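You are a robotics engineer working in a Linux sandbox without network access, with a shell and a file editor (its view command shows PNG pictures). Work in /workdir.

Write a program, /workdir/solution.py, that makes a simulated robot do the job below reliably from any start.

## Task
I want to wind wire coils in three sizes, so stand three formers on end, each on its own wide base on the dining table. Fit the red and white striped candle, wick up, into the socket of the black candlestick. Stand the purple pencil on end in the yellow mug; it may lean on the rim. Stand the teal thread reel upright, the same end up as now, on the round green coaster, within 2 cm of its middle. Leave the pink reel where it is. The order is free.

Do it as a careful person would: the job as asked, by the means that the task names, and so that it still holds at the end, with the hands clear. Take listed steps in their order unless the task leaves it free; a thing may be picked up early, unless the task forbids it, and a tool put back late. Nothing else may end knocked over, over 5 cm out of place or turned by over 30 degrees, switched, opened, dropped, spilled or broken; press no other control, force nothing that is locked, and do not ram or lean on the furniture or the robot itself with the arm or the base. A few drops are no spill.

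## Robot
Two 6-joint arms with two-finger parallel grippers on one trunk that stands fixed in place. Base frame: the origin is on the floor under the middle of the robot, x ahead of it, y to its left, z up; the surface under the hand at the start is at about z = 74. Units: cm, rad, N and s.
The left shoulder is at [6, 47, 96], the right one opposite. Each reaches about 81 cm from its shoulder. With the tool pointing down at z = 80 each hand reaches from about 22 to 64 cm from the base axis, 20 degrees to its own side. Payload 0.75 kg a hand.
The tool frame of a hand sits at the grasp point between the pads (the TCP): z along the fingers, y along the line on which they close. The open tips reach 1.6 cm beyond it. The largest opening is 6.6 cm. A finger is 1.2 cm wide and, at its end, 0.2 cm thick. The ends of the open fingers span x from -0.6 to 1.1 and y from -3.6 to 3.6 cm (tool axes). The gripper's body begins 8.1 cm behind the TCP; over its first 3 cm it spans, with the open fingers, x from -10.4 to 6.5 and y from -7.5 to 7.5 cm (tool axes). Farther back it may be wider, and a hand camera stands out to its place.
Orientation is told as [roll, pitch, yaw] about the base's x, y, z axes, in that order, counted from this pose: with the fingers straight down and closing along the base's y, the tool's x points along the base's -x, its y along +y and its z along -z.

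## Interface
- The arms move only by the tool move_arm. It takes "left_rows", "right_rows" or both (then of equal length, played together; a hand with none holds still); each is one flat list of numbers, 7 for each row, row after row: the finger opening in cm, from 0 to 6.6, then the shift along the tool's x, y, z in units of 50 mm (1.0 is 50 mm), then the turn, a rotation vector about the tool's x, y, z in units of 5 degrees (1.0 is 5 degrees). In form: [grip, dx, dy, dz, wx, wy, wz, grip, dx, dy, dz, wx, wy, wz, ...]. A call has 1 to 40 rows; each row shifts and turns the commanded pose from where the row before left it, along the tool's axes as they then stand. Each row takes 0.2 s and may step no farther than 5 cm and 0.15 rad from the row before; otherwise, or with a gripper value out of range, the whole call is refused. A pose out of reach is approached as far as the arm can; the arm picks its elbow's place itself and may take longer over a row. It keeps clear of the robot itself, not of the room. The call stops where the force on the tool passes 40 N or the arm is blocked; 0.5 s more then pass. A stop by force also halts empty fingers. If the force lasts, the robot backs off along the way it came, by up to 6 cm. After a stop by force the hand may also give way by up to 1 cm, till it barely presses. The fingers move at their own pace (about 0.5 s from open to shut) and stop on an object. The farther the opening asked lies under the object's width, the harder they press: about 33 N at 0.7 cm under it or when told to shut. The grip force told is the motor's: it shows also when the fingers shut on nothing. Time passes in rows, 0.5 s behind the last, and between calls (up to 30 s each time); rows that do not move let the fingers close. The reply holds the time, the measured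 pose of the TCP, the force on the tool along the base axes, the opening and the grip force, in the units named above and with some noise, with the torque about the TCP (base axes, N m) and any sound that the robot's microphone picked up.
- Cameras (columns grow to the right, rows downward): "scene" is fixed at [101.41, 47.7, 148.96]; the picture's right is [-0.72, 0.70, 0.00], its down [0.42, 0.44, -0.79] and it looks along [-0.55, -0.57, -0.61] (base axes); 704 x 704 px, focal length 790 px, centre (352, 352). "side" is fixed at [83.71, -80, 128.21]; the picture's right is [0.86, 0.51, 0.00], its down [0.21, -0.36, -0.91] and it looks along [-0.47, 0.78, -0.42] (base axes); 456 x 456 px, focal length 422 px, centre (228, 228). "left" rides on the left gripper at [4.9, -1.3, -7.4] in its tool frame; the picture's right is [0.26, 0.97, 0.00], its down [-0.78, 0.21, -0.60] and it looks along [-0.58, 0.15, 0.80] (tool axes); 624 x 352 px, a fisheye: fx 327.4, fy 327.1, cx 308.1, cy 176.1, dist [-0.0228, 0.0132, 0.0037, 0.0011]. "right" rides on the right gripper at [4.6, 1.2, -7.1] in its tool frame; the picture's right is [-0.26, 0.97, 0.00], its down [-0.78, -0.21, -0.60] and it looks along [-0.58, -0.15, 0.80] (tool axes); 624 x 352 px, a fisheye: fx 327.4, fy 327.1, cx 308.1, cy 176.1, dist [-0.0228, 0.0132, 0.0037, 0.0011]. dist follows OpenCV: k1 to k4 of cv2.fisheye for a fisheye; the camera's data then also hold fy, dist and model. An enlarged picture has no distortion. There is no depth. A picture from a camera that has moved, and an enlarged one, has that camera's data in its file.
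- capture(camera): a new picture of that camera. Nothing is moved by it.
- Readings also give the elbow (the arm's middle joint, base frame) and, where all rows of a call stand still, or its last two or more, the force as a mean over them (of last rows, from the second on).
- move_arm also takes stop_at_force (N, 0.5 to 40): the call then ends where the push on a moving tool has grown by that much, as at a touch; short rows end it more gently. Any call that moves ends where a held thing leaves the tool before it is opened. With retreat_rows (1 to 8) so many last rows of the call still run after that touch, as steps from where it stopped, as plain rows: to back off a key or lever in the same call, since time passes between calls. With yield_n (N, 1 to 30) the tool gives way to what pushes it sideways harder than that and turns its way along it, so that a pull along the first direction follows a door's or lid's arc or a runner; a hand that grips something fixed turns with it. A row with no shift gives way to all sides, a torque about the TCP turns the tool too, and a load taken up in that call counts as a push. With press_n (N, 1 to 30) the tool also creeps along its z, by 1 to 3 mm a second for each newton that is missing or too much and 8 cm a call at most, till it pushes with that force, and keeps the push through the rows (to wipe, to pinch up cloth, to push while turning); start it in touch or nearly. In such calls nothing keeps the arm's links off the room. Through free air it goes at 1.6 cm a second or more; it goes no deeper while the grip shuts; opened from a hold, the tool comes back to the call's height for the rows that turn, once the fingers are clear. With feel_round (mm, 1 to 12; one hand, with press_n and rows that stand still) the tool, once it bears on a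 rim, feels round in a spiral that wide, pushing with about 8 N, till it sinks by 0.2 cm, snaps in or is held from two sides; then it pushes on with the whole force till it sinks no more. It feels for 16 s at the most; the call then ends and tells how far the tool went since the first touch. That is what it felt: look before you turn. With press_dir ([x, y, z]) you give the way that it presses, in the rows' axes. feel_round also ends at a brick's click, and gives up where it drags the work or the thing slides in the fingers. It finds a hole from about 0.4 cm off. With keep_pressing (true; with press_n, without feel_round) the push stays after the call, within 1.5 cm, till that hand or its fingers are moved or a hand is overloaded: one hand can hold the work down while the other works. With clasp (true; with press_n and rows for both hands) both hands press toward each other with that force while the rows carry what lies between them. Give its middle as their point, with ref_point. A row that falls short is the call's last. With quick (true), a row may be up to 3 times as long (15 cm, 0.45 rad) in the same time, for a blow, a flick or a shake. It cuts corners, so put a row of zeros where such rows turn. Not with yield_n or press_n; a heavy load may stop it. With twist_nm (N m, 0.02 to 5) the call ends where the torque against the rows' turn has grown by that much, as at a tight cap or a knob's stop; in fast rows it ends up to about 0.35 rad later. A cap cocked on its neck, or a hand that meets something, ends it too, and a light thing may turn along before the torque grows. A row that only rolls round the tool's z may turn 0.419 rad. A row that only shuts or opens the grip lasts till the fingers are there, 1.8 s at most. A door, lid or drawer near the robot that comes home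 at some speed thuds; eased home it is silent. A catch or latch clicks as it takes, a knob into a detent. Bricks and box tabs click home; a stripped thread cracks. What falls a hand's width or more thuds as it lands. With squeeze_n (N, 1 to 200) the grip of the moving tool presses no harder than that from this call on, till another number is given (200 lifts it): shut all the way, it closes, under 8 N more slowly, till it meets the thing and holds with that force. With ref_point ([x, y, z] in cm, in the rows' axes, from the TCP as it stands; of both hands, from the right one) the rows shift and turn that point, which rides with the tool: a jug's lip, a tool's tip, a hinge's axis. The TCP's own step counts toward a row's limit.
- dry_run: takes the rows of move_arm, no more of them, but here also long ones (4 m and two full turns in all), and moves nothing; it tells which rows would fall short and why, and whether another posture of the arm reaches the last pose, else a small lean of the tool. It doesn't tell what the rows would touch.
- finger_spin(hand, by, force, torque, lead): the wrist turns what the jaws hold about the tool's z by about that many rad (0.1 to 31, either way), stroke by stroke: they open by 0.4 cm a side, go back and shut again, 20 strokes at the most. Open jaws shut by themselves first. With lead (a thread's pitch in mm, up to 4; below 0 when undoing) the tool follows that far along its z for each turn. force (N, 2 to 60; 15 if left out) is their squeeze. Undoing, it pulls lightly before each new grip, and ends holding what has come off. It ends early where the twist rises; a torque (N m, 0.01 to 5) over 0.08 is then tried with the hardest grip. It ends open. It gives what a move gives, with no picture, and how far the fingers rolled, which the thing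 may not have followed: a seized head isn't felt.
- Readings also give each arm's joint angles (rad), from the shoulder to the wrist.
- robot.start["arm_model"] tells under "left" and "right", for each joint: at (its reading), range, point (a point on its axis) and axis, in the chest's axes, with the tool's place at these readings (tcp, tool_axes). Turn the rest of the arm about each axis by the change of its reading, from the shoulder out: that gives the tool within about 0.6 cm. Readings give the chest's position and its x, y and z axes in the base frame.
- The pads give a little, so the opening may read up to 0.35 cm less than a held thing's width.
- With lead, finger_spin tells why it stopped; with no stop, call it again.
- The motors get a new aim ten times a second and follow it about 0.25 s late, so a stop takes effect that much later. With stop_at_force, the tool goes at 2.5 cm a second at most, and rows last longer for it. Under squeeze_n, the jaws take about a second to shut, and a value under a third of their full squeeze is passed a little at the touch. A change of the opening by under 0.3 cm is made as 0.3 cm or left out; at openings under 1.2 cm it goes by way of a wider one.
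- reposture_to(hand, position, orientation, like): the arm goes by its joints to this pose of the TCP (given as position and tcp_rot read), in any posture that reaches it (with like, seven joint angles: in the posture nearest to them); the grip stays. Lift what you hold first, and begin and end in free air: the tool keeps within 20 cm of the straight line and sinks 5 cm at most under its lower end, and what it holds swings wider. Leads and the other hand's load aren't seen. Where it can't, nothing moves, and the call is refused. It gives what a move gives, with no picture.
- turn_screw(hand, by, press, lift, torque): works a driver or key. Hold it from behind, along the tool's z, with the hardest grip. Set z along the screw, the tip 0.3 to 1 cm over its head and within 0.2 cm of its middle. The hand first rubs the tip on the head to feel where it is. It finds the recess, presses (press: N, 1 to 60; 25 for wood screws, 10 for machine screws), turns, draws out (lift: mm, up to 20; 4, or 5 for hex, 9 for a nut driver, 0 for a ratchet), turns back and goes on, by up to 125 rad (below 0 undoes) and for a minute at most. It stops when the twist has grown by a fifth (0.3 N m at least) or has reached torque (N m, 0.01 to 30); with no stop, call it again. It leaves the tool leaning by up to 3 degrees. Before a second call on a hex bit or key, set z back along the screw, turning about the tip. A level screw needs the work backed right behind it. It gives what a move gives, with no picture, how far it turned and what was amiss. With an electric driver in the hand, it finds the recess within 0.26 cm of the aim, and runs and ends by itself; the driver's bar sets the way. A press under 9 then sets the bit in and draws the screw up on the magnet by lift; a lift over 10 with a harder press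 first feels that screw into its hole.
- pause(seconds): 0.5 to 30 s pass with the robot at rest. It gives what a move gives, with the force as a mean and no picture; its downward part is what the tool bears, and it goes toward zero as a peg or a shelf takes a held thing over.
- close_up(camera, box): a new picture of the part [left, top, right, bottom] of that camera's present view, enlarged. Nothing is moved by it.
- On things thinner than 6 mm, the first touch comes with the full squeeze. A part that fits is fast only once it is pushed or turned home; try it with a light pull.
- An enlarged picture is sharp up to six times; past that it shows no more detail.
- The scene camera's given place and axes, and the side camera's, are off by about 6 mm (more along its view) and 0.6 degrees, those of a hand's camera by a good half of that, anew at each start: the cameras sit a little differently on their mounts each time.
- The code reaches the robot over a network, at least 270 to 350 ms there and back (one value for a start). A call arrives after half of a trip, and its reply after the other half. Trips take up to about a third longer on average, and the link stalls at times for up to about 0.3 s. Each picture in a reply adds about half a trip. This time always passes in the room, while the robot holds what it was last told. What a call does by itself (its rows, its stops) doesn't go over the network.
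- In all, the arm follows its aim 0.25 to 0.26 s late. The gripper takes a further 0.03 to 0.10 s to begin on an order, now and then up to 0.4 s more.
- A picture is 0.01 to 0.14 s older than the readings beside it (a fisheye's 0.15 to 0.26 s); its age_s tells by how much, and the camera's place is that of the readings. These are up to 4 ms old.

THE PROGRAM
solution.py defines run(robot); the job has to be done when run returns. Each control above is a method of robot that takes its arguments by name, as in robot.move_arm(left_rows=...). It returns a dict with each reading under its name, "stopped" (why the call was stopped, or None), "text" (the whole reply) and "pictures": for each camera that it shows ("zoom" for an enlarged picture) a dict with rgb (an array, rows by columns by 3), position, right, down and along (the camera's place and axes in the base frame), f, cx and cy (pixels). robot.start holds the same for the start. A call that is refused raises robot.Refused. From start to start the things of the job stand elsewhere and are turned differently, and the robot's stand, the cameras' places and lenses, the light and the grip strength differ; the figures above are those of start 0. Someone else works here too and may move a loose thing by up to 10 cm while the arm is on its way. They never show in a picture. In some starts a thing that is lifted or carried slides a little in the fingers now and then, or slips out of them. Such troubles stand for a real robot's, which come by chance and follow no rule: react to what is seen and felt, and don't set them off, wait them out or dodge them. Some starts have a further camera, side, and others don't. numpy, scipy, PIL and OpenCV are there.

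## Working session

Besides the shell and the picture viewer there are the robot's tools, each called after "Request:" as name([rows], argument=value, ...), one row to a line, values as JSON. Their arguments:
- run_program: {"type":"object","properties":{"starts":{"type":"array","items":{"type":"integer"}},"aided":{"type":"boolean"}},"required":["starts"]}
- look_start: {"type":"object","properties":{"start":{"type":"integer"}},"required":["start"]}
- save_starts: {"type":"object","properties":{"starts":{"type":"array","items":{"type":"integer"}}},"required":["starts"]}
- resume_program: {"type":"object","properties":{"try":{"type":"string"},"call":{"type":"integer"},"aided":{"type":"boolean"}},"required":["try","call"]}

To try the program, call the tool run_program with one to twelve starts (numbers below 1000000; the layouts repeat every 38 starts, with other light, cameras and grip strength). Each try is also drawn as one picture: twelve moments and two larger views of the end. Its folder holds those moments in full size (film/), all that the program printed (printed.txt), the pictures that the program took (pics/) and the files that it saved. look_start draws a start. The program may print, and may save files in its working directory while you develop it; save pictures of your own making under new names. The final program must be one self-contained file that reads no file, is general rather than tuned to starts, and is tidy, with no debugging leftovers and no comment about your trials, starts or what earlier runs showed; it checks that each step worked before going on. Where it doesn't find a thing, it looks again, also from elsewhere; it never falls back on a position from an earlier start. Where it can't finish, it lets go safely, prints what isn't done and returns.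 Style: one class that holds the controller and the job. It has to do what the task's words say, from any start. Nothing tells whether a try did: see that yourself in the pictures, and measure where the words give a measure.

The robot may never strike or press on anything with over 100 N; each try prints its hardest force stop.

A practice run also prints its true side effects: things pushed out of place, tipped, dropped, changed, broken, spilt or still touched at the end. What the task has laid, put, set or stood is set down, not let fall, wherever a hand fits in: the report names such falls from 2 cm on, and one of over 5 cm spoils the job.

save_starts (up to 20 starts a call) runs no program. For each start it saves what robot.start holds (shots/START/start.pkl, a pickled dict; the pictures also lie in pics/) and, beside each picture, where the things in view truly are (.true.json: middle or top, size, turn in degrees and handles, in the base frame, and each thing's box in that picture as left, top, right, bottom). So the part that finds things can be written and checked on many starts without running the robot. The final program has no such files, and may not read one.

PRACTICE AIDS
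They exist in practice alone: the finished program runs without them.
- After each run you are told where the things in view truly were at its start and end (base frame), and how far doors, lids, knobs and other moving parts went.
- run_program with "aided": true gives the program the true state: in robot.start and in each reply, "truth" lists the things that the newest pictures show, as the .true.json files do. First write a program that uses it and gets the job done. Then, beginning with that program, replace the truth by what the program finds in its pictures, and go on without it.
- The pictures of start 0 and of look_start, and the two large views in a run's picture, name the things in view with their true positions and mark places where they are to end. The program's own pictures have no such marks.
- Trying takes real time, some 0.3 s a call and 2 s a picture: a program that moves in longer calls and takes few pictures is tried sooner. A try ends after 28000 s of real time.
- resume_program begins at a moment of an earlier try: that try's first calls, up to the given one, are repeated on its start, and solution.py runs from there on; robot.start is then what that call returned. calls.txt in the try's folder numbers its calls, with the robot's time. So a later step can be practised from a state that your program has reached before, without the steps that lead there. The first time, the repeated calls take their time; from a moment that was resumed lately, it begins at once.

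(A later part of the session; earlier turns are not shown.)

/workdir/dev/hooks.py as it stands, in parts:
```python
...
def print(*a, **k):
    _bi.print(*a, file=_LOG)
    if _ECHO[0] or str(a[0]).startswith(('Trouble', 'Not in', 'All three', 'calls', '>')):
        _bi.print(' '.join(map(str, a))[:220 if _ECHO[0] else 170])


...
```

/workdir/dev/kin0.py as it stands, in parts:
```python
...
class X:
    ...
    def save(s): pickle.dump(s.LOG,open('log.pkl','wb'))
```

View /workdir/runs/019_start1127/film.png

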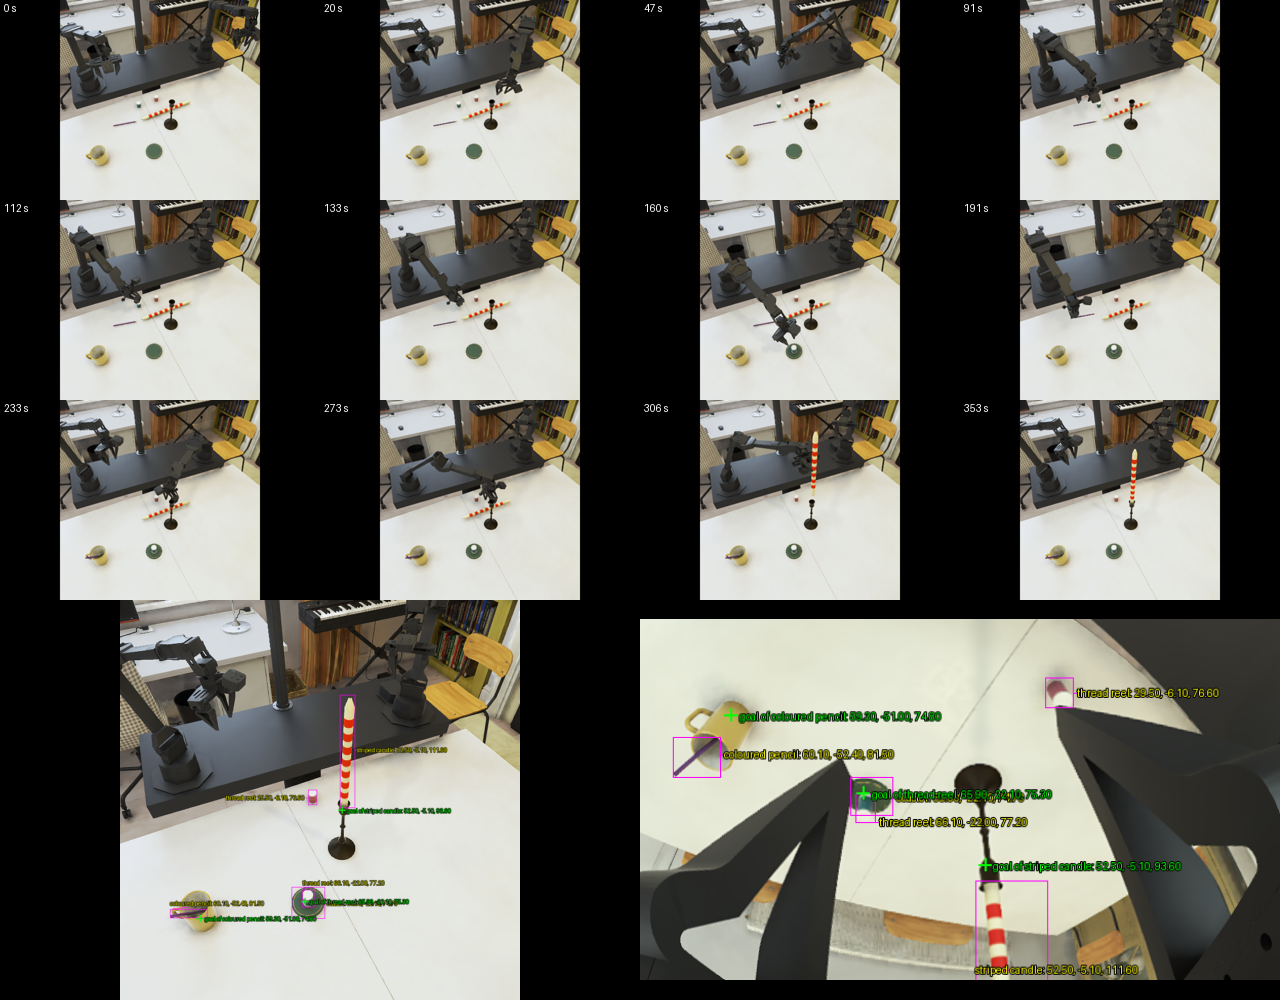

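Request:
run_program(starts=[1126,1129,1130,1131,1132,1133,1134,1135,1136,1137,1138,1139])

```text
start 1126: the program ran to its end; ended at 371 s after 167 calls; force stops 0; side effects: none; picture: runs/020_start1126/film.png
truly, at the start (base frame, cm): striped candle middle [37.2, 22.9, 74.7], turned 4.0 degrees; left candlestick socket top [48.4, 21.2, 92.8], turned 4.0 degrees; coloured pencil middle [40.0, -9.1, 74.0], turned -65.0 degrees; mug top [53.3, -18.3, 74.0], turned 94.0 degrees; thread reel middle [29.4, 2.4, 75.9], turned -91.0 degrees; coaster middle [56.5, 3.7, 73.9], turned -132.0 degrees; thread reel middle [25.5, 19.5, 75.9], turned 4.0 degrees; candlestick middle [48.4, 21.2, 84.7], turned 4.0 degrees; mug middle [53.1, -16.7, 78.3], turned 94.0 degrees
truly, at the end (base frame, cm): striped candle middle [48.4, 21.1, 110.9], turned -4.0 degrees; left candlestick socket top [48.4, 21.2, 92.9], turned 4.0 degrees; coloured pencil middle [54.4, -17.0, 80.8], turned -112.0 degrees; mug top [53.3, -18.3, 74.0], turned 94.0 degrees; thread reel middle [56.6, 3.6, 76.5], turned -20.0 degrees; coaster middle [56.5, 3.7, 74.0], turned -132.0 degrees; thread reel middle [25.5, 19.5, 75.9], turned 4.0 degrees; candlestick middle [48.4, 21.2, 84.7], turned 4.0 degrees
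Trouble: the candle has slipped out of the fingers.
All three stand in place.

start 1129: the program ran to its end; ended at 336 s after 147 calls; force stops 0; side effects: none; picture: runs/020_start1129/film.png
truly, at the start (base frame, cm): striped candle middle [44.0, 10.5, 74.9], turned -5.0 degrees; left candlestick socket top [54.9, 7.0, 93.0], turned -5.0 degrees; coloured pencil middle [43.6, -32.2, 74.2], turned 0.0 degrees; mug top [63.0, -25.7, 74.2], turned 42.0 degrees; thread reel middle [27.3, 3.2, 76.1], turned -25.0 degrees; coaster middle [49.5, -20.0, 74.1], turned 138.0 degrees; thread reel middle [32.0, 9.0, 76.1], turned -5.0 degrees; candlestick middle [54.9, 7.0, 84.9], turned -5.0 degrees
truly, at the end (base frame, cm): striped candle middle [54.9, 7.0, 111.0], turned 93.0 degrees; left candlestick socket top [54.9, 7.0, 93.0], turned -5.0 degrees; coloured pencil middle [63.0, -24.0, 80.9], turned -104.0 degrees; mug top [63.0, -25.7, 74.2], turned 42.0 degrees; thread reel middle [49.5, -20.0, 76.7], turned -59.0 degrees; coaster middle [49.5, -20.0, 74.1], turned 138.0 degrees; thread reel middle [32.0, 9.0, 76.1], turned -5.0 degrees
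All three stand in place.

start 1130: the program ran to its end; ended at 336 s after 148 calls; force stops 0; side effects: none; picture: runs/020_start1130/film.png
truly, at the start (base frame, cm): striped candle middle [41.6, 21.5, 74.7], turned -1.0 degrees; left candlestick socket top [52.7, 18.7, 92.9], turned -1.0 degrees; coloured pencil middle [47.9, -10.5, 74.0], turned 131.0 degrees; mug top [42.8, -22.5, 74.1], turned -174.0 degrees; thread reel middle [32.8, 0.4, 75.9], turned 108.0 degrees; coaster middle [56.3, 2.8, 74.0], turned 12.0 degrees; thread reel middle [29.7, 19.3, 75.9], turned -1.0 degrees; mug middle [41.2, -22.6, 78.3], turned -174.0 degrees; candlestick middle [52.7, 18.7, 84.8], turned -1.0 degrees
truly, at the end (base frame, cm): striped candle middle [52.7, 18.8, 110.9], turned 40.0 degrees; left candlestick socket top [52.7, 18.7, 92.9], turned -1.0 degrees; coloured pencil middle [41.4, -21.4, 80.8], turned 124.0 degrees; mug top [42.8, -22.5, 74.1], turned -174.0 degrees; thread reel middle [56.4, 2.7, 76.5], turned -167.0 degrees; coaster middle [56.3, 2.8, 74.0], turned 12.0 degrees; thread reel middle [29.7, 19.3, 75.9], turned -1.0 degrees; mug middle [41.2, -22.6, 78.3], turned -174.0 degrees
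All three stand in place.

start 1131: the program ran to its end; ended at 355 s after 147 calls; force stops 0; side effects: none; picture: runs/020_start1131/film.png
truly, at the start (base frame, cm): striped candle middle [42.1, 26.4, 75.4], turned -3.0 degrees; left candlestick socket top [53.1, 23.4, 93.5], turned -3.0 degrees; coloured pencil middle [42.8, -6.7, 74.7], turned 111.0 degrees; mug top [59.1, -20.1, 74.7], turned -26.0 degrees; thread reel middle [24.1, -2.1, 76.6], turned 29.0 degrees; coaster middle [61.0, 4.3, 74.6], turned -61.0 degrees; thread reel middle [30.2, 24.5, 76.6], turned -3.0 degrees; candlestick middle [53.1, 23.4, 85.4], turned -3.0 degrees
truly, at the end (base frame, cm): striped candle middle [53.2, 23.3, 111.5], turned -10.0 degrees; left candlestick socket top [53.1, 23.4, 93.5], turned -3.0 degrees; coloured pencil middle [60.6, -21.1, 81.6], turned 166.0 degrees; mug top [59.1, -20.1, 74.7], turned -26.0 degrees; thread reel middle [61.1, 4.0, 77.2], turned 174.0 degrees; coaster middle [61.0, 4.3, 74.6], turned -61.0 degrees; thread reel middle [30.2, 24.5, 76.6], turned -3.0 degrees
All three stand in place.

start 1132: the program ran to its end; ended at 375 s after 171 calls; force stops 0; side effects: none; picture: runs/020_start1132/film.png
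truly, at the start (base frame, cm): striped candle middle [43.0, 35.0, 75.2], turned 5.0 degrees; left candlestick socket top [54.4, 33.5, 93.3], turned 5.0 degrees; coloured pencil middle [35.7, 8.4, 74.5], turned 0.0 degrees; mug top [64.1, -9.2, 74.5], turned 168.0 degrees; thread reel middle [29.1, 19.5, 76.4], turned -9.0 degrees; coaster middle [69.4, 21.6, 74.4], turned 86.0 degrees; thread reel middle [31.5, 31.4, 76.4], turned 5.0 degrees; candlestick middle [54.4, 33.5, 85.2], turned 5.0 degrees
truly, at the end (base frame, cm): striped candle middle [54.4, 33.5, 111.3], turned 19.0 degrees; left candlestick socket top [54.4, 33.5, 93.3], turned 5.0 degrees; coloured pencil middle [65.8, -9.8, 81.2], turned -178.0 degrees; mug top [64.1, -9.2, 74.5], turned 168.0 degrees; thread reel middle [69.5, 21.2, 77.0], turned 126.0 degrees; coaster middle [69.4, 21.6, 74.4], turned 86.0 degrees; thread reel middle [31.5, 31.4, 76.4], turned 5.0 degrees
Trouble: the candle has slipped out of the fingers.
All three stand in place.

start 1133: the program ran to its end; ended at 373 s after 162 calls; force stops 0; side effects: none; picture: runs/020_start1133/film.png
truly, at the start (base frame, cm): striped candle middle [47.5, -0.3, 75.1], turned 2.0 degrees; left candlestick socket top [58.7, -2.4, 93.2], turned 2.0 degrees; coloured pencil middle [36.3, -43.3, 74.4], turned -35.0 degrees; mug top [73.9, -32.1, 74.4], turned 17.0 degrees; thread reel middle [35.4, -25.0, 76.3], turned 28.0 degrees; coaster middle [63.6, -18.2, 74.3], turned -144.0 degrees
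truly, at the end (base frame, cm): striped candle middle [58.7, -2.4, 111.2], turned 17.0 degrees; left candlestick socket top [58.7, -2.4, 93.2], turned 2.0 degrees; coloured pencil middle [74.5, -30.5, 81.2], turned -128.0 degrees; mug top [73.9, -32.1, 74.4], turned 17.0 degrees; thread reel middle [63.8, -17.9, 76.9], turned -48.0 degrees; coaster middle [63.6, -18.2, 74.3], turned -144.0 degrees
Trouble: the pencil is not as it was.
All three stand in place.

start 1134: the program ran to its end; ended at 343 s after 146 calls; force stops 0; side effects: none; picture: runs/020_start1134/film.png
truly, at the start (base frame, cm): striped candle middle [42.4, 6.5, 76.0], turned -6.0 degrees; left candlestick socket top [53.2, 2.8, 94.1], turned -6.0 degrees; coloured pencil middle [31.5, -29.0, 75.3], turned -160.0 degrees; mug top [54.6, -32.0, 75.3], turned -60.0 degrees; thread reel middle [29.6, -18.8, 77.2], turned 72.0 degrees; coaster middle [63.6, -15.4, 75.2], turned 118.0 degrees; mug middle [55.4, -33.4, 79.5], turned -60.0 degrees
truly, at the end (base frame, cm): striped candle middle [53.3, 2.8, 112.1], turned 3.0 degrees; left candlestick socket top [53.2, 2.8, 94.1], turned -6.0 degrees; coloured pencil middle [55.3, -33.6, 82.0], turned -43.0 degrees; mug top [54.6, -32.0, 75.3], turned -60.0 degrees; thread reel middle [63.8, -15.3, 77.8], turned -33.0 degrees; coaster middle [63.6, -15.4, 75.2], turned 118.0 degrees; thread reel middle [30.4, 5.3, 77.2], turned -6.0 degrees
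All three stand in place.

start 1135: the program ran to its end; ended at 315 s after 144 calls; force stops 0; side effects: none; picture: runs/020_start1135/film.png
truly, at the start (base frame, cm): striped candle middle [41.4, 13.8, 74.7], turned -5.0 degrees; left candlestick socket top [52.3, 10.4, 92.8], turned -5.0 degrees; coloured pencil middle [36.0, -12.4, 74.0], turned -3.0 degrees; mug top [47.9, -29.2, 74.0], turned 76.0 degrees; thread reel middle [33.6, 0.0, 75.9], turned 66.0 degrees; coaster middle [59.9, -7.6, 73.9], turned 62.0 degrees; thread reel middle [29.3, 12.3, 75.9], turned -5.0 degrees; candlestick middle [52.3, 10.4, 84.7], turned -5.0 degrees; mug middle [48.3, -27.6, 78.2], turned 76.0 degrees
truly, at the end (base frame, cm): striped candle middle [52.3, 10.4, 110.8], turned -15.0 degrees; left candlestick socket top [52.3, 10.4, 92.8], turned -5.0 degrees; coloured pencil middle [48.2, -27.6, 80.7], turned -106.0 degrees; mug top [47.9, -29.2, 74.0], turned 76.0 degrees; thread reel middle [60.0, -7.6, 76.5], turned -31.0 degrees; coaster middle [59.9, -7.6, 73.9], turned 62.0 degrees; thread reel middle [29.3, 12.3, 75.9], turned -5.0 degrees; mug middle [48.3, -27.6, 78.2], turned 76.0 degrees
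All three stand in place.

start 1136: the program ran to its end; ended at 368 s after 151 calls; force stops 0; side effects: none; picture: runs/020_start1136/film.png
truly, at the start (base frame, cm): striped candle middle [40.7, 12.5, 74.6], turned -1.0 degrees; left candlestick socket top [51.8, 9.8, 92.8], turned -1.0 degrees; coloured pencil middle [23.3, -26.0, 74.0], turned 167.0 degrees; mug top [56.3, -16.4, 74.0], turned -173.0 degrees; thread reel middle [30.1, -1.3, 75.8], turned 19.0 degrees; coaster middle [48.2, -4.1, 73.9], turned 177.0 degrees; thread reel middle [28.8, 10.2, 75.8], turned -1.0 degrees; candlestick middle [51.8, 9.8, 84.7], turned -1.0 degrees; mug middle [54.7, -16.6, 78.2], turned -173.0 degrees
truly, at the end (base frame, cm): striped candle middle [51.8, 9.7, 110.8], turned -9.0 degrees; left candlestick socket top [51.8, 9.8, 92.8], turned -1.0 degrees; coloured pencil middle [57.7, -16.8, 80.7], turned 151.0 degrees; mug top [56.3, -16.4, 74.0], turned -173.0 degrees; thread reel middle [48.3, -3.9, 76.4], turned -41.0 degrees; coaster middle [48.2, -4.1, 73.9], turned 177.0 degrees; thread reel middle [28.8, 10.2, 75.8], turned -1.0 degrees
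All three stand in place.

start 1137: the program ran to its end; ended at 378 s after 152 calls; force stops 0; side effects: none; picture: runs/020_start1137/film.png
truly, at the start (base frame, cm): striped candle middle [43.1, 43.7, 75.0], turned 0.0 degrees; left candlestick socket top [54.2, 41.3, 93.1], turned 0.0 degrees; coloured pencil middle [38.8, -0.7, 74.3], turned 58.0 degrees; mug top [53.6, 1.9, 74.3], turned -170.0 degrees; thread reel middle [36.6, 15.6, 76.2], turned 10.0 degrees; coaster middle [65.0, 27.9, 74.2], turned 176.0 degrees; thread reel middle [31.2, 41.2, 76.2], turned 0.0 degrees
truly, at the end (base frame, cm): striped candle middle [54.2, 41.3, 111.1], turned 30.0 degrees; left candlestick socket top [54.2, 41.3, 93.1], turned 0.0 degrees; coloured pencil middle [55.1, 2.4, 81.0], turned -164.0 degrees; mug top [53.6, 1.9, 74.3], turned -170.0 degrees; thread reel middle [65.1, 27.9, 76.8], turned 0.0 degrees; coaster middle [65.0, 27.9, 74.2], turned 176.0 degrees; thread reel middle [31.2, 41.2, 76.2], turned 0.0 degrees
All three stand in place.

start 1138: the program ran to its end; ended at 345 s after 148 calls; force stops 0; side effects: none; picture: runs/020_start1138/film.png
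truly, at the start (base frame, cm): striped candle middle [45.3, 6.7, 74.0], turned -4.0 degrees; left candlestick socket top [56.2, 3.4, 92.2], turned -4.0 degrees; coloured pencil middle [35.8, -27.6, 73.4], turned 114.0 degrees; mug top [56.5, -28.5, 73.4], turned -74.0 degrees; thread reel middle [27.2, -3.6, 75.2], turned 170.0 degrees; coaster middle [57.5, -15.3, 73.3], turned 58.0 degrees; thread reel middle [33.3, 5.1, 75.2], turned -4.0 degrees; mug middle [57.0, -30.1, 77.6], turned -74.0 degrees; candlestick middle [56.2, 3.4, 84.1], turned -4.0 degrees
truly, at the end (base frame, cm): striped candle middle [56.3, 3.5, 110.2], turned 94.0 degrees; left candlestick socket top [56.2, 3.4, 92.2], turned -4.0 degrees; coloured pencil middle [57.5, -29.8, 80.2], turned 146.0 degrees; thread reel middle [57.7, -15.0, 75.8], turned 16.0 degrees; coaster middle [57.5, -15.3, 73.3], turned 58.0 degrees
All three stand in place.

start 1139: the program ran to its end; ended at 353 s after 150 calls; force stops 0; side effects: none; picture: runs/020_start1139/film.png
truly, at the start (base frame, cm): striped candle middle [39.9, 21.2, 74.8], turned 1.0 degrees; left candlestick socket top [51.1, 18.8, 92.9], turned 1.0 degrees; coloured pencil middle [41.4, -17.9, 74.1], turned -101.0 degrees; mug top [61.6, -12.3, 74.1], turned 143.0 degrees; thread reel middle [30.5, -3.0, 76.0], turned -113.0 degrees; coaster middle [57.4, 2.6, 74.0], turned 177.0 degrees; thread reel middle [28.1, 18.6, 76.0], turned 1.0 degrees; candlestick middle [51.1, 18.8, 84.8], turned 1.0 degrees
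truly, at the end (base frame, cm): striped candle middle [51.0, 18.8, 110.9], turned -5.0 degrees; left candlestick socket top [51.1, 18.8, 92.9], turned 1.0 degrees; coloured pencil middle [63.0, -13.4, 80.8], turned -28.0 degrees; mug top [61.6, -12.3, 74.1], turned 143.0 degrees; thread reel middle [57.6, 2.6, 76.6], turned -37.0 degrees; coaster middle [57.4, 2.6, 74.0], turned 177.0 degrees; thread reel middle [28.1, 18.6, 76.0], turned 1.0 degrees; candlestick middle [51.1, 18.8, 84.8], turned 1.0 degrees
All three stand in place.
```

Request:
run_program(starts=[1102,1103,1104,1105,1106,1107,1108,1109,1110,1111,1112,1113])

```text
start 1102: the program ran to its end; ended at 366 s after 149 calls; force stops 0; side effects: none; picture: runs/021_start1102/film.png
truly, at the start (base frame, cm): striped candle middle [46.3, 9.5, 75.1], turned -4.0 degrees; left candlestick socket top [57.2, 6.2, 93.2], turned -4.0 degrees; coloured pencil middle [32.1, -15.8, 74.4], turned -11.0 degrees; mug top [68.1, -32.4, 74.4], turned 162.0 degrees; thread reel middle [29.4, 2.9, 76.3], turned 156.0 degrees; coaster middle [62.8, -9.9, 74.3], turned 56.0 degrees; thread reel middle [34.3, 7.9, 76.3], turned -4.0 degrees; candlestick middle [57.2, 6.2, 85.1], turned -4.0 degrees
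truly, at the end (base frame, cm): striped candle middle [57.1, 6.2, 111.2], turned 100.0 degrees; left candlestick socket top [57.2, 6.2, 93.2], turned -4.0 degrees; coloured pencil middle [69.2, -33.6, 81.1], turned -30.0 degrees; mug top [68.1, -32.4, 74.4], turned 162.0 degrees; thread reel middle [62.9, -9.9, 76.9], turned 80.0 degrees; coaster middle [62.8, -9.9, 74.3], turned 56.0 degrees; thread reel middle [34.3, 7.9, 76.3], turned -4.0 degrees
All three stand in place.

start 1103: the program ran to its end; ended at 353 s after 150 calls; force stops 0; side effects: none; picture: runs/021_start1103/film.png
truly, at the start (base frame, cm): striped candle middle [43.0, 7.1, 76.0], turned -5.0 degrees; left candlestick socket top [53.9, 3.7, 94.1], turned -5.0 degrees; coloured pencil middle [36.9, -31.4, 75.3], turned -109.0 degrees; mug top [51.2, -39.6, 75.3], turned 145.0 degrees; thread reel middle [27.5, -4.6, 77.2], turned -105.0 degrees; coaster middle [65.0, -11.5, 75.2], turned 167.0 degrees; thread reel middle [31.0, 5.6, 77.2], turned -5.0 degrees; mug middle [49.9, -38.7, 79.5], turned 145.0 degrees; candlestick middle [53.9, 3.7, 86.0], turned -5.0 degrees
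truly, at the end (base frame, cm): striped candle middle [54.0, 3.7, 112.1], turned 10.0 degrees; left candlestick socket top [53.9, 3.7, 94.1], turned -5.0 degrees; coloured pencil middle [50.5, -37.9, 82.1], turned -87.0 degrees; mug top [51.2, -39.6, 75.3], turned 145.0 degrees; thread reel middle [65.2, -11.4, 77.8], turned 154.0 degrees; coaster middle [65.0, -11.5, 75.2], turned 167.0 degrees; thread reel middle [31.0, 5.6, 77.2], turned -5.0 degrees
All three stand in place.

start 1104: the program ran to its end; ended at 349 s after 148 calls; force stops 0; side effects: none; picture: runs/021_start1104/film.png
truly, at the start (base frame, cm): striped candle middle [48.0, 19.1, 75.1], turned 2.0 degrees; left candlestick socket top [59.3, 17.1, 93.2], turned 2.0 degrees; coloured pencil middle [39.7, -17.4, 74.4], turned -157.0 degrees; mug top [57.6, -20.0, 74.4], turned 29.0 degrees; thread reel middle [31.6, 3.7, 76.3], turned -125.0 degrees; coaster middle [60.2, 4.7, 74.3], turned 65.0 degrees; thread reel middle [36.3, 16.1, 76.3], turned 2.0 degrees
truly, at the end (base frame, cm): striped candle middle [59.3, 17.0, 111.3], turned 10.0 degrees; left candlestick socket top [59.3, 17.0, 93.2], turned 2.0 degrees; coloured pencil middle [58.3, -21.6, 81.1], turned -44.0 degrees; mug top [57.6, -20.0, 74.4], turned 29.0 degrees; thread reel middle [60.3, 4.6, 76.9], turned 15.0 degrees; coaster middle [60.2, 4.7, 74.3], turned 65.0 degrees; thread reel middle [36.3, 16.1, 76.3], turned 2.0 degrees
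All three stand in place.

start 1105: the program ran to its end; ended at 359 s after 161 calls; force stops 0; side effects: none; picture: runs/021_start1105/film.png
truly, at the start (base frame, cm): striped candle middle [43.1, 7.2, 75.4], turned -7.0 degrees; left candlestick socket top [53.9, 3.5, 93.6], turned -7.0 degrees; coloured pencil middle [23.1, -17.5, 74.7], turned 150.0 degrees; mug top [49.8, -33.2, 74.8], turned -34.0 degrees; thread reel middle [35.6, -4.5, 76.6], turned -118.0 degrees; coaster middle [64.1, -14.4, 74.7], turned -54.0 degrees; thread reel middle [31.1, 6.1, 76.6], turned -7.0 degrees; candlestick middle [53.9, 3.5, 85.5], turned -7.0 degrees; mug middle [51.1, -34.1, 79.0], turned -34.0 degrees
truly, at the end (base frame, cm): striped candle middle [53.8, 3.4, 111.6], turned 93.0 degrees; left candlestick socket top [53.9, 3.5, 93.6], turned -7.0 degrees; coloured pencil middle [51.1, -34.2, 81.4], turned 146.0 degrees; mug top [49.8, -33.2, 74.8], turned -34.0 degrees; thread reel middle [64.2, -14.4, 77.2], turned -133.0 degrees; coaster middle [64.1, -14.4, 74.7], turned -54.0 degrees; mug middle [51.1, -34.1, 79.0], turned -34.0 degrees; thread reel middle [31.1, 6.1, 76.6], turned -7.0 degrees
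Trouble: the pencil is not as it was.
All three stand in place.

start 1106: the program ran to its end; ended at 345 s after 148 calls; force stops 0; side effects: none; picture: runs/021_start1106/film.png
truly, at the start (base frame, cm): striped candle middle [38.1, 25.0, 75.8], turned 4.0 degrees; left candlestick socket top [49.4, 23.4, 94.0], turned 4.0 degrees; coloured pencil middle [27.9, -14.6, 75.1], turned 131.0 degrees; mug top [57.0, -20.9, 75.2], turned -9.0 degrees; thread reel middle [28.9, -1.9, 77.0], turned -123.0 degrees; coaster middle [58.1, 4.6, 75.1], turned -119.0 degrees; thread reel middle [26.5, 21.7, 77.0], turned 4.0 degrees; candlestick middle [49.4, 23.4, 85.9], turned 4.0 degrees
truly, at the end (base frame, cm): striped candle middle [49.4, 23.3, 112.0], turned 39.0 degrees; left candlestick socket top [49.4, 23.4, 94.0], turned 4.0 degrees; coloured pencil middle [58.8, -20.9, 81.9], turned 165.0 degrees; mug top [57.0, -20.9, 75.2], turned -9.0 degrees; thread reel middle [58.5, 4.4, 77.6], turned -38.0 degrees; coaster middle [58.1, 4.6, 75.1], turned -119.0 degrees; thread reel middle [26.5, 21.7, 77.0], turned 4.0 degrees; candlestick middle [49.4, 23.4, 85.9], turned 4.0 degrees
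All three stand in place.

start 1107: the program ran to its end; ended at 374 s after 162 calls; force stops 0; side effects: none; picture: runs/021_start1107/film.png
truly, at the start (base frame, cm): striped candle middle [40.5, 21.9, 74.6], turned 1.0 degrees; left candlestick socket top [51.6, 19.5, 92.7], turned 1.0 degrees; coloured pencil middle [24.4, -11.3, 73.9], turned -40.0 degrees; mug top [68.1, -14.2, 73.9], turned -159.0 degrees; thread reel middle [37.2, -0.2, 75.8], turned 31.0 degrees; coaster middle [53.9, 5.8, 73.8], turned 44.0 degrees; thread reel middle [28.6, 19.2, 75.8], turned 1.0 degrees; candlestick middle [51.6, 19.5, 84.6], turned 1.0 degrees
truly, at the end (base frame, cm): striped candle middle [51.6, 19.6, 110.7], turned -20.0 degrees; left candlestick socket top [51.6, 19.5, 92.7], turned 1.0 degrees; coloured pencil middle [69.7, -13.4, 80.8], turned 0.0 degrees; mug top [68.1, -14.2, 73.9], turned -159.0 degrees; thread reel middle [54.0, 5.7, 76.4], turned 81.0 degrees; coaster middle [53.9, 5.8, 73.8], turned 44.0 degrees; thread reel middle [28.6, 19.2, 75.8], turned 1.0 degrees
Trouble: the pencil is not as it was.
All three stand in place.

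start 1108: the program ran to its end; ended at 345 s after 148 calls; force stops 0; side effects: none; picture: runs/021_start1108/film.png
truly, at the start (base frame, cm): striped candle middle [44.4, 21.2, 74.3], turned -3.0 degrees; left candlestick socket top [55.4, 18.1, 92.4], turned -3.0 degrees; coloured pencil middle [24.7, -12.3, 73.6], turned -74.0 degrees; mug top [64.3, -20.2, 73.6], turned -80.0 degrees; thread reel middle [37.4, 5.0, 75.5], turned 82.0 degrees; coaster middle [58.7, -4.4, 73.5], turned -122.0 degrees; thread reel middle [32.4, 19.4, 75.5], turned -3.0 degrees; candlestick middle [55.4, 18.1, 84.3], turned -3.0 degrees
truly, at the end (base frame, cm): striped candle middle [55.4, 18.1, 110.4], turned 100.0 degrees; left candlestick socket top [55.4, 18.1, 92.4], turned -3.0 degrees; coloured pencil middle [65.4, -18.8, 80.4], turned 67.0 degrees; mug top [64.3, -20.2, 73.6], turned -80.0 degrees; thread reel middle [58.8, -4.2, 76.1], turned 87.0 degrees; coaster middle [58.7, -4.4, 73.5], turned -122.0 degrees; thread reel middle [32.4, 19.4, 75.5], turned -3.0 degrees
All three stand in place.

start 1109: the program ran to its end; ended at 345 s after 149 calls; force stops 0; side effects: none; picture: runs/021_start1109/film.png
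truly, at the start (base frame, cm): striped candle middle [40.1, 23.1, 75.9], turned 3.0 degrees; left candlestick socket top [51.4, 21.2, 94.1], turned 3.0 degrees; coloured pencil middle [33.0, -14.1, 75.2], turned 26.0 degrees; mug top [53.0, -9.3, 75.3], turned -163.0 degrees; thread reel middle [33.6, -3.0, 77.1], turned -81.0 degrees; coaster middle [50.6, 7.9, 75.2], turned -104.0 degrees; thread reel middle [28.4, 20.0, 77.1], turned 3.0 degrees; candlestick middle [51.4, 21.2, 86.0], turned 3.0 degrees; mug middle [51.5, -9.8, 79.5], turned -163.0 degrees
truly, at the end (base frame, cm): striped candle middle [51.3, 21.2, 112.1], turned 10.0 degrees; left candlestick socket top [51.4, 21.2, 94.1], turned 3.0 degrees; coloured pencil middle [54.7, -8.3, 82.1], turned -174.0 degrees; mug top [53.0, -9.3, 75.3], turned -163.0 degrees; thread reel middle [50.6, 7.9, 77.7], turned -62.0 degrees; coaster middle [50.6, 7.9, 75.2], turned -104.0 degrees; thread reel middle [28.4, 20.0, 77.1], turned 3.0 degrees; candlestick middle [51.4, 21.2, 86.0], turned 3.0 degrees
All three stand in place.

start 1110: the program ran to its end; ended at 349 s after 146 calls; force stops 0; side effects: none; picture: runs/021_start1110/film.png
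truly, at the start (base frame, cm): striped candle middle [44.6, 13.0, 75.2], turned -7.0 degrees; left candlestick socket top [55.4, 9.2, 93.4], turned -7.0 degrees; coloured pencil middle [42.1, -27.2, 74.5], turned 61.0 degrees; mug top [58.6, -20.0, 74.6], turned -169.0 degrees; thread reel middle [39.0, 2.9, 76.4], turned -61.0 degrees; coaster middle [55.8, -3.4, 74.5], turned -83.0 degrees; thread reel middle [32.6, 11.9, 76.4], turned -7.0 degrees; candlestick middle [55.4, 9.2, 85.3], turned -7.0 degrees; mug middle [57.0, -20.3, 78.8], turned -169.0 degrees
truly, at the end (base frame, cm): striped candle middle [55.3, 9.2, 111.4], turned 108.0 degrees; left candlestick socket top [55.4, 9.2, 93.4], turned -7.0 degrees; coloured pencil middle [59.5, -18.6, 81.2], turned -118.0 degrees; mug top [58.6, -20.0, 74.6], turned -169.0 degrees; thread reel middle [55.8, -3.5, 77.0], turned -52.0 degrees; coaster middle [55.8, -3.4, 74.5], turned -83.0 degrees; thread reel middle [32.6, 11.9, 76.4], turned -7.0 degrees
All three stand in place.

start 1111: the program ran to its end; ended at 352 s after 149 calls; force stops 0; side effects: none; picture: runs/021_start1111/film.png
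truly, at the start (base frame, cm): striped candle middle [38.8, 24.3, 74.6], turned 5.0 degrees; left candlestick socket top [50.1, 22.8, 92.7], turned 5.0 degrees; coloured pencil middle [38.1, -16.4, 73.9], turned -80.0 degrees; mug top [55.0, -5.1, 73.9], turned 38.0 degrees; thread reel middle [30.0, 7.3, 75.8], turned 58.0 degrees; coaster middle [61.3, 11.1, 73.8], turned 170.0 degrees; thread reel middle [27.2, 20.7, 75.8], turned 5.0 degrees; candlestick middle [50.1, 22.8, 84.6], turned 5.0 degrees; mug middle [56.3, -4.1, 78.2], turned 38.0 degrees
truly, at the end (base frame, cm): striped candle middle [50.0, 22.8, 110.8], turned 10.0 degrees; left candlestick socket top [50.1, 22.8, 92.8], turned 5.0 degrees; coloured pencil middle [56.6, -5.2, 80.6], turned -6.0 degrees; mug top [55.0, -5.1, 73.9], turned 38.0 degrees; thread reel middle [61.3, 10.9, 76.4], turned 168.0 degrees; coaster middle [61.3, 11.1, 73.9], turned 170.0 degrees; thread reel middle [27.2, 20.7, 75.8], turned 5.0 degrees; candlestick middle [50.1, 22.8, 84.6], turned 5.0 degrees
All three stand in place.

start 1112: the program ran to its end; ended at 331 s after 144 calls; force stops 0; side effects: none; picture: runs/021_start1112/film.png
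truly, at the start (base frame, cm): striped candle middle [40.5, 17.7, 76.0], turned -4.0 degrees; left candlestick socket top [51.5, 14.5, 94.2], turned -4.0 degrees; coloured pencil middle [36.2, -6.0, 75.3], turned -21.0 degrees; mug top [52.2, -19.9, 75.4], turned -163.0 degrees; thread reel middle [28.0, 9.8, 77.2], turned 24.0 degrees; coaster middle [52.7, -2.8, 75.3], turned 63.0 degrees; thread reel middle [28.5, 16.0, 77.2], turned -4.0 degrees; candlestick middle [51.5, 14.5, 86.1], turned -4.0 degrees; mug middle [50.6, -20.4, 79.6], turned -163.0 degrees
truly, at the end (base frame, cm): striped candle middle [51.4, 14.5, 112.2], turned 128.0 degrees; left candlestick socket top [51.5, 14.5, 94.2], turned -4.0 degrees; coloured pencil middle [51.4, -18.3, 82.1], turned -90.0 degrees; mug top [52.2, -19.9, 75.4], turned -163.0 degrees; thread reel middle [52.5, -2.6, 77.8], turned -13.0 degrees; coaster middle [52.7, -2.8, 75.3], turned 63.0 degrees; thread reel middle [28.5, 16.0, 77.2], turned -4.0 degrees
All three stand in place.

start 1113: the program ran to its end; ended at 348 s after 147 calls; force stops 0; side effects: none; picture: runs/021_start1113/film.png
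truly, at the start (base frame, cm): striped candle middle [55.1, -34.4, 75.8], turned -44.0 degrees; left candlestick socket top [61.5, -43.9, 94.0], turned -44.0 degrees; coloured pencil middle [24.2, -66.6, 75.1], turned 69.0 degrees; mug top [33.2, -72.9, 75.2], turned 52.0 degrees; thread reel middle [33.0, -28.7, 77.0], turned -167.0 degrees; coaster middle [50.9, -67.0, 75.1], turned 17.0 degrees; thread reel middle [44.8, -28.0, 77.0], turned -44.0 degrees; candlestick middle [61.5, -43.9, 85.9], turned -44.0 degrees
truly, at the end (base frame, cm): striped candle middle [61.5, -43.8, 112.0], turned 35.0 degrees; left candlestick socket top [61.5, -43.9, 94.0], turned -44.0 degrees; coloured pencil middle [34.3, -71.6, 81.9], turned 28.0 degrees; mug top [33.2, -72.9, 75.2], turned 52.0 degrees; thread reel middle [51.1, -67.0, 77.6], turned 144.0 degrees; coaster middle [50.9, -67.0, 75.1], turned 17.0 degrees; thread reel middle [44.8, -28.0, 77.0], turned -44.0 degrees
All three stand in place.
```

Request:
run_program(starts=[1115,1120,1123])

```text
start 1115: the program ran to its end; ended at 370 s after 171 calls; force stops 0; side effects: none; picture: runs/022_start1115/film.png
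truly, at the start (base frame, cm): striped candle middle [41.1, 18.2, 75.5], turned -6.0 degrees; left candlestick socket top [51.9, 14.5, 93.7], turned -6.0 degrees; coloured pencil middle [22.6, -21.7, 74.8], turned -153.0 degrees; thread reel middle [31.1, -1.2, 76.7], turned -19.0 degrees; coaster middle [55.4, 2.4, 74.8], turned 177.0 degrees; thread reel middle [29.0, 16.9, 76.7], turned -6.0 degrees; candlestick middle [51.9, 14.5, 85.6], turned -6.0 degrees
truly, at the end (base frame, cm): striped candle middle [51.9, 14.6, 111.7], turned -9.0 degrees; left candlestick socket top [51.9, 14.5, 93.7], turned -6.0 degrees; coloured pencil middle [63.8, -10.3, 81.7], turned 174.0 degrees; mug top [62.0, -10.7, 74.9], turned -82.0 degrees; thread reel middle [55.5, 2.2, 77.3], turned 86.0 degrees; coaster middle [55.4, 2.4, 74.8], turned 177.0 degrees; thread reel middle [29.0, 16.9, 76.7], turned -6.0 degrees
Trouble: the candle has slipped out of the fingers.
All three stand in place.

start 1120: the program ran to its end; ended at 336 s after 146 calls; force stops 0; side effects: none; picture: runs/022_start1120/film.png
truly, at the start (base frame, cm): striped candle middle [41.1, -3.9, 76.0], turned 0.0 degrees; left candlestick socket top [52.2, -6.5, 94.2], turned 0.0 degrees; coloured pencil middle [29.3, -36.7, 75.3], turned -129.0 degrees; mug top [44.1, -43.1, 75.4], turned 167.0 degrees; thread reel middle [37.7, -28.6, 77.2], turned 177.0 degrees; coaster middle [64.5, -25.3, 75.3], turned -54.0 degrees; mug middle [42.5, -42.8, 79.6], turned 167.0 degrees
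truly, at the end (base frame, cm): striped candle middle [52.1, -6.5, 112.2], turned 84.0 degrees; left candlestick socket top [52.2, -6.5, 94.2], turned 0.0 degrees; coloured pencil middle [45.2, -44.2, 82.1], turned -52.0 degrees; mug top [44.1, -43.1, 75.4], turned 167.0 degrees; thread reel middle [64.7, -25.2, 77.8], turned -163.0 degrees; coaster middle [64.5, -25.3, 75.3], turned -54.0 degrees; mug middle [42.5, -42.8, 79.6], turned 167.0 degrees; thread reel middle [29.2, -6.4, 77.2], turned 0.0 degrees
All three stand in place.

start 1123: the program ran to its end; ended at 408 s after 189 calls; force stops 0; side effects: none; picture: runs/022_start1123/film.png
truly, at the start (base frame, cm): striped candle middle [39.7, 20.7, 75.3], turned 7.0 degrees; left candlestick socket top [51.0, 19.4, 93.5], turned 7.0 degrees; coloured pencil middle [43.2, -14.2, 74.6], turned 64.0 degrees; mug top [67.4, -15.8, 74.7], turned 36.0 degrees; thread reel middle [27.6, -0.6, 76.5], turned 63.0 degrees; coaster middle [51.9, 4.6, 74.6], turned 101.0 degrees; thread reel middle [28.2, 16.8, 76.5], turned 7.0 degrees; candlestick middle [51.0, 19.4, 85.4], turned 7.0 degrees
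truly, at the end (base frame, cm): striped candle middle [51.0, 19.4, 111.5], turned -21.0 degrees; left candlestick socket top [51.0, 19.4, 93.5], turned 7.0 degrees; coloured pencil middle [68.8, -16.7, 81.5], turned 165.0 degrees; mug top [67.4, -15.8, 74.7], turned 36.0 degrees; thread reel middle [52.1, 4.5, 77.1], turned 121.0 degrees; coaster middle [51.9, 4.6, 74.6], turned 101.0 degrees; thread reel middle [28.2, 16.8, 76.5], turned 7.0 degrees
Trouble: the pencil has slipped out of the fingers.
Trouble: the candle has slipped out of the fingers.
All three stand in place.
```

```bash
cd /workdir && cmp solution.py out/final_019.py && echo same && python -c "
from PIL import Image, ImageDraw
import glob
fs=sorted(f for r in ('019','020','021','022') for f in glob.glob(f'runs/{r}_*/film/11_*.png'))
print(len(fs))
for p,part in enumerate((fs[:20],fs[20:])):
    sheet=Image.new('RGB',(5*400,4*400))
    for k,f in enumerate(part):
        i=Image.open(f).convert('RGB').crop((120,0,520,400)); ImageDraw.Draw(i).text((4,4),f.split('start')[1][:4],fill=(255,0,0),font_size=22)
        sheet.paste(i,((k%5)*400,(k//5)*400))
    sheet.save(f'out/ends_{p}.png')
"
for s in 020_start1133 021_start1105 021_start1107; do ls runs/$s/pics | grep "scene.png" | tr '\n' ' '; echo; done; awk '{printf "%s:%s ", $1, substr($4,1,2)}' runs/019_start1114/calls.txt
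```

```text
same
39
000_scene.png 001_scene.png 051_scene.png 056_scene.png 061_scene.png 085_scene.png 089_scene.png 094_scene.png 099_scene.png 103_scene.png 108_scene.png 113_scene.png 137_scene.png 143_scene.png 148_scene.png 153_scene.png 182_scene.png 185_scene.png 
000_scene.png 001_scene.png 046_scene.png 052_scene.png 058_scene.png 082_scene.png 087_scene.png 092_scene.png 097_scene.png 101_scene.png 106_scene.png 111_scene.png 137_scene.png 143_scene.png 148_scene.png 153_scene.png 182_scene.png 185_scene.png 
000_scene.png 001_scene.png 050_scene.png 056_scene.png 061_scene.png 085_scene.png 091_scene.png 096_scene.png 100_scene.png 104_scene.png 109_scene.png 114_scene.png 138_scene.png 144_scene.png 149_scene.png 154_scene.png 183_scene.png 186_scene.png 
1:ca 2:ca 3:mo 4:mo 5:ca 6:mo 7:mo 8:ca 9:mo 10:mo 11:ca 12:mo 13:ca 14:mo 15:mo 16:mo 17:ca 18:mo 19:mo 20:mo 21:ca 22:mo 23:mo 24:ca 25:mo 26:mo 27:mo 28:ca 29:mo 30:ca 31:mo 32:mo 33:ca 34:mo 35:ca 36:ca 37:ca 38:mo 39:mo 40:ca 41:ca 42:ca 43:mo 44:mo 45:ca 46:ca 47:ca 48:mo 49:mo 50:mo 51:mo 52:mo 53:cl 54:cl 55:ca 56:mo 57:mo 58:cl 59:cl 60:ca 61:mo 62:mo 63:mo 64:mo 65:mo 66:ca 67:ca 68:ca 69:mo 70:ca 71:ca 72:ca 73:mo 74:mo 75:ca 76:ca 77:ca 78:mo 79:mo 80:ca 81:ca 82:ca 83:mo 84:mo 85:mo 86:mo 87:mo 88:cl 89:cl 90:ca 91:mo 92:mo 93:cl 94:cl 95:ca 96:mo 97:mo 98:cl 99:cl 100:ca 101:mo 102:mo 103:cl 104:cl 105:ca 106:mo 107:mo 108:mo 109:mo 110:mo 111:mo 112:ca 113:ca 114:ca 115:mo 116:mo 117:ca 118:ca 119:ca 120:mo 121:mo 122:ca 123:ca 124:ca 125:mo 126:mo 127:ca 128:ca 129:ca 130:mo 131:mo 132:mo 133:mo 134:mo 135:cl 136:cl 137:ca 138:mo 139:mo 140:cl 141:cl 142:ca 143:mo 144:mo 145:mo 146:mo 147:mo 148:cl 149:cl 150:ca 151:mo 152:mo 153:mo 154:ca 155:ca 156:ca 157:ca 158:ca 159:ca 160:mo 
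```

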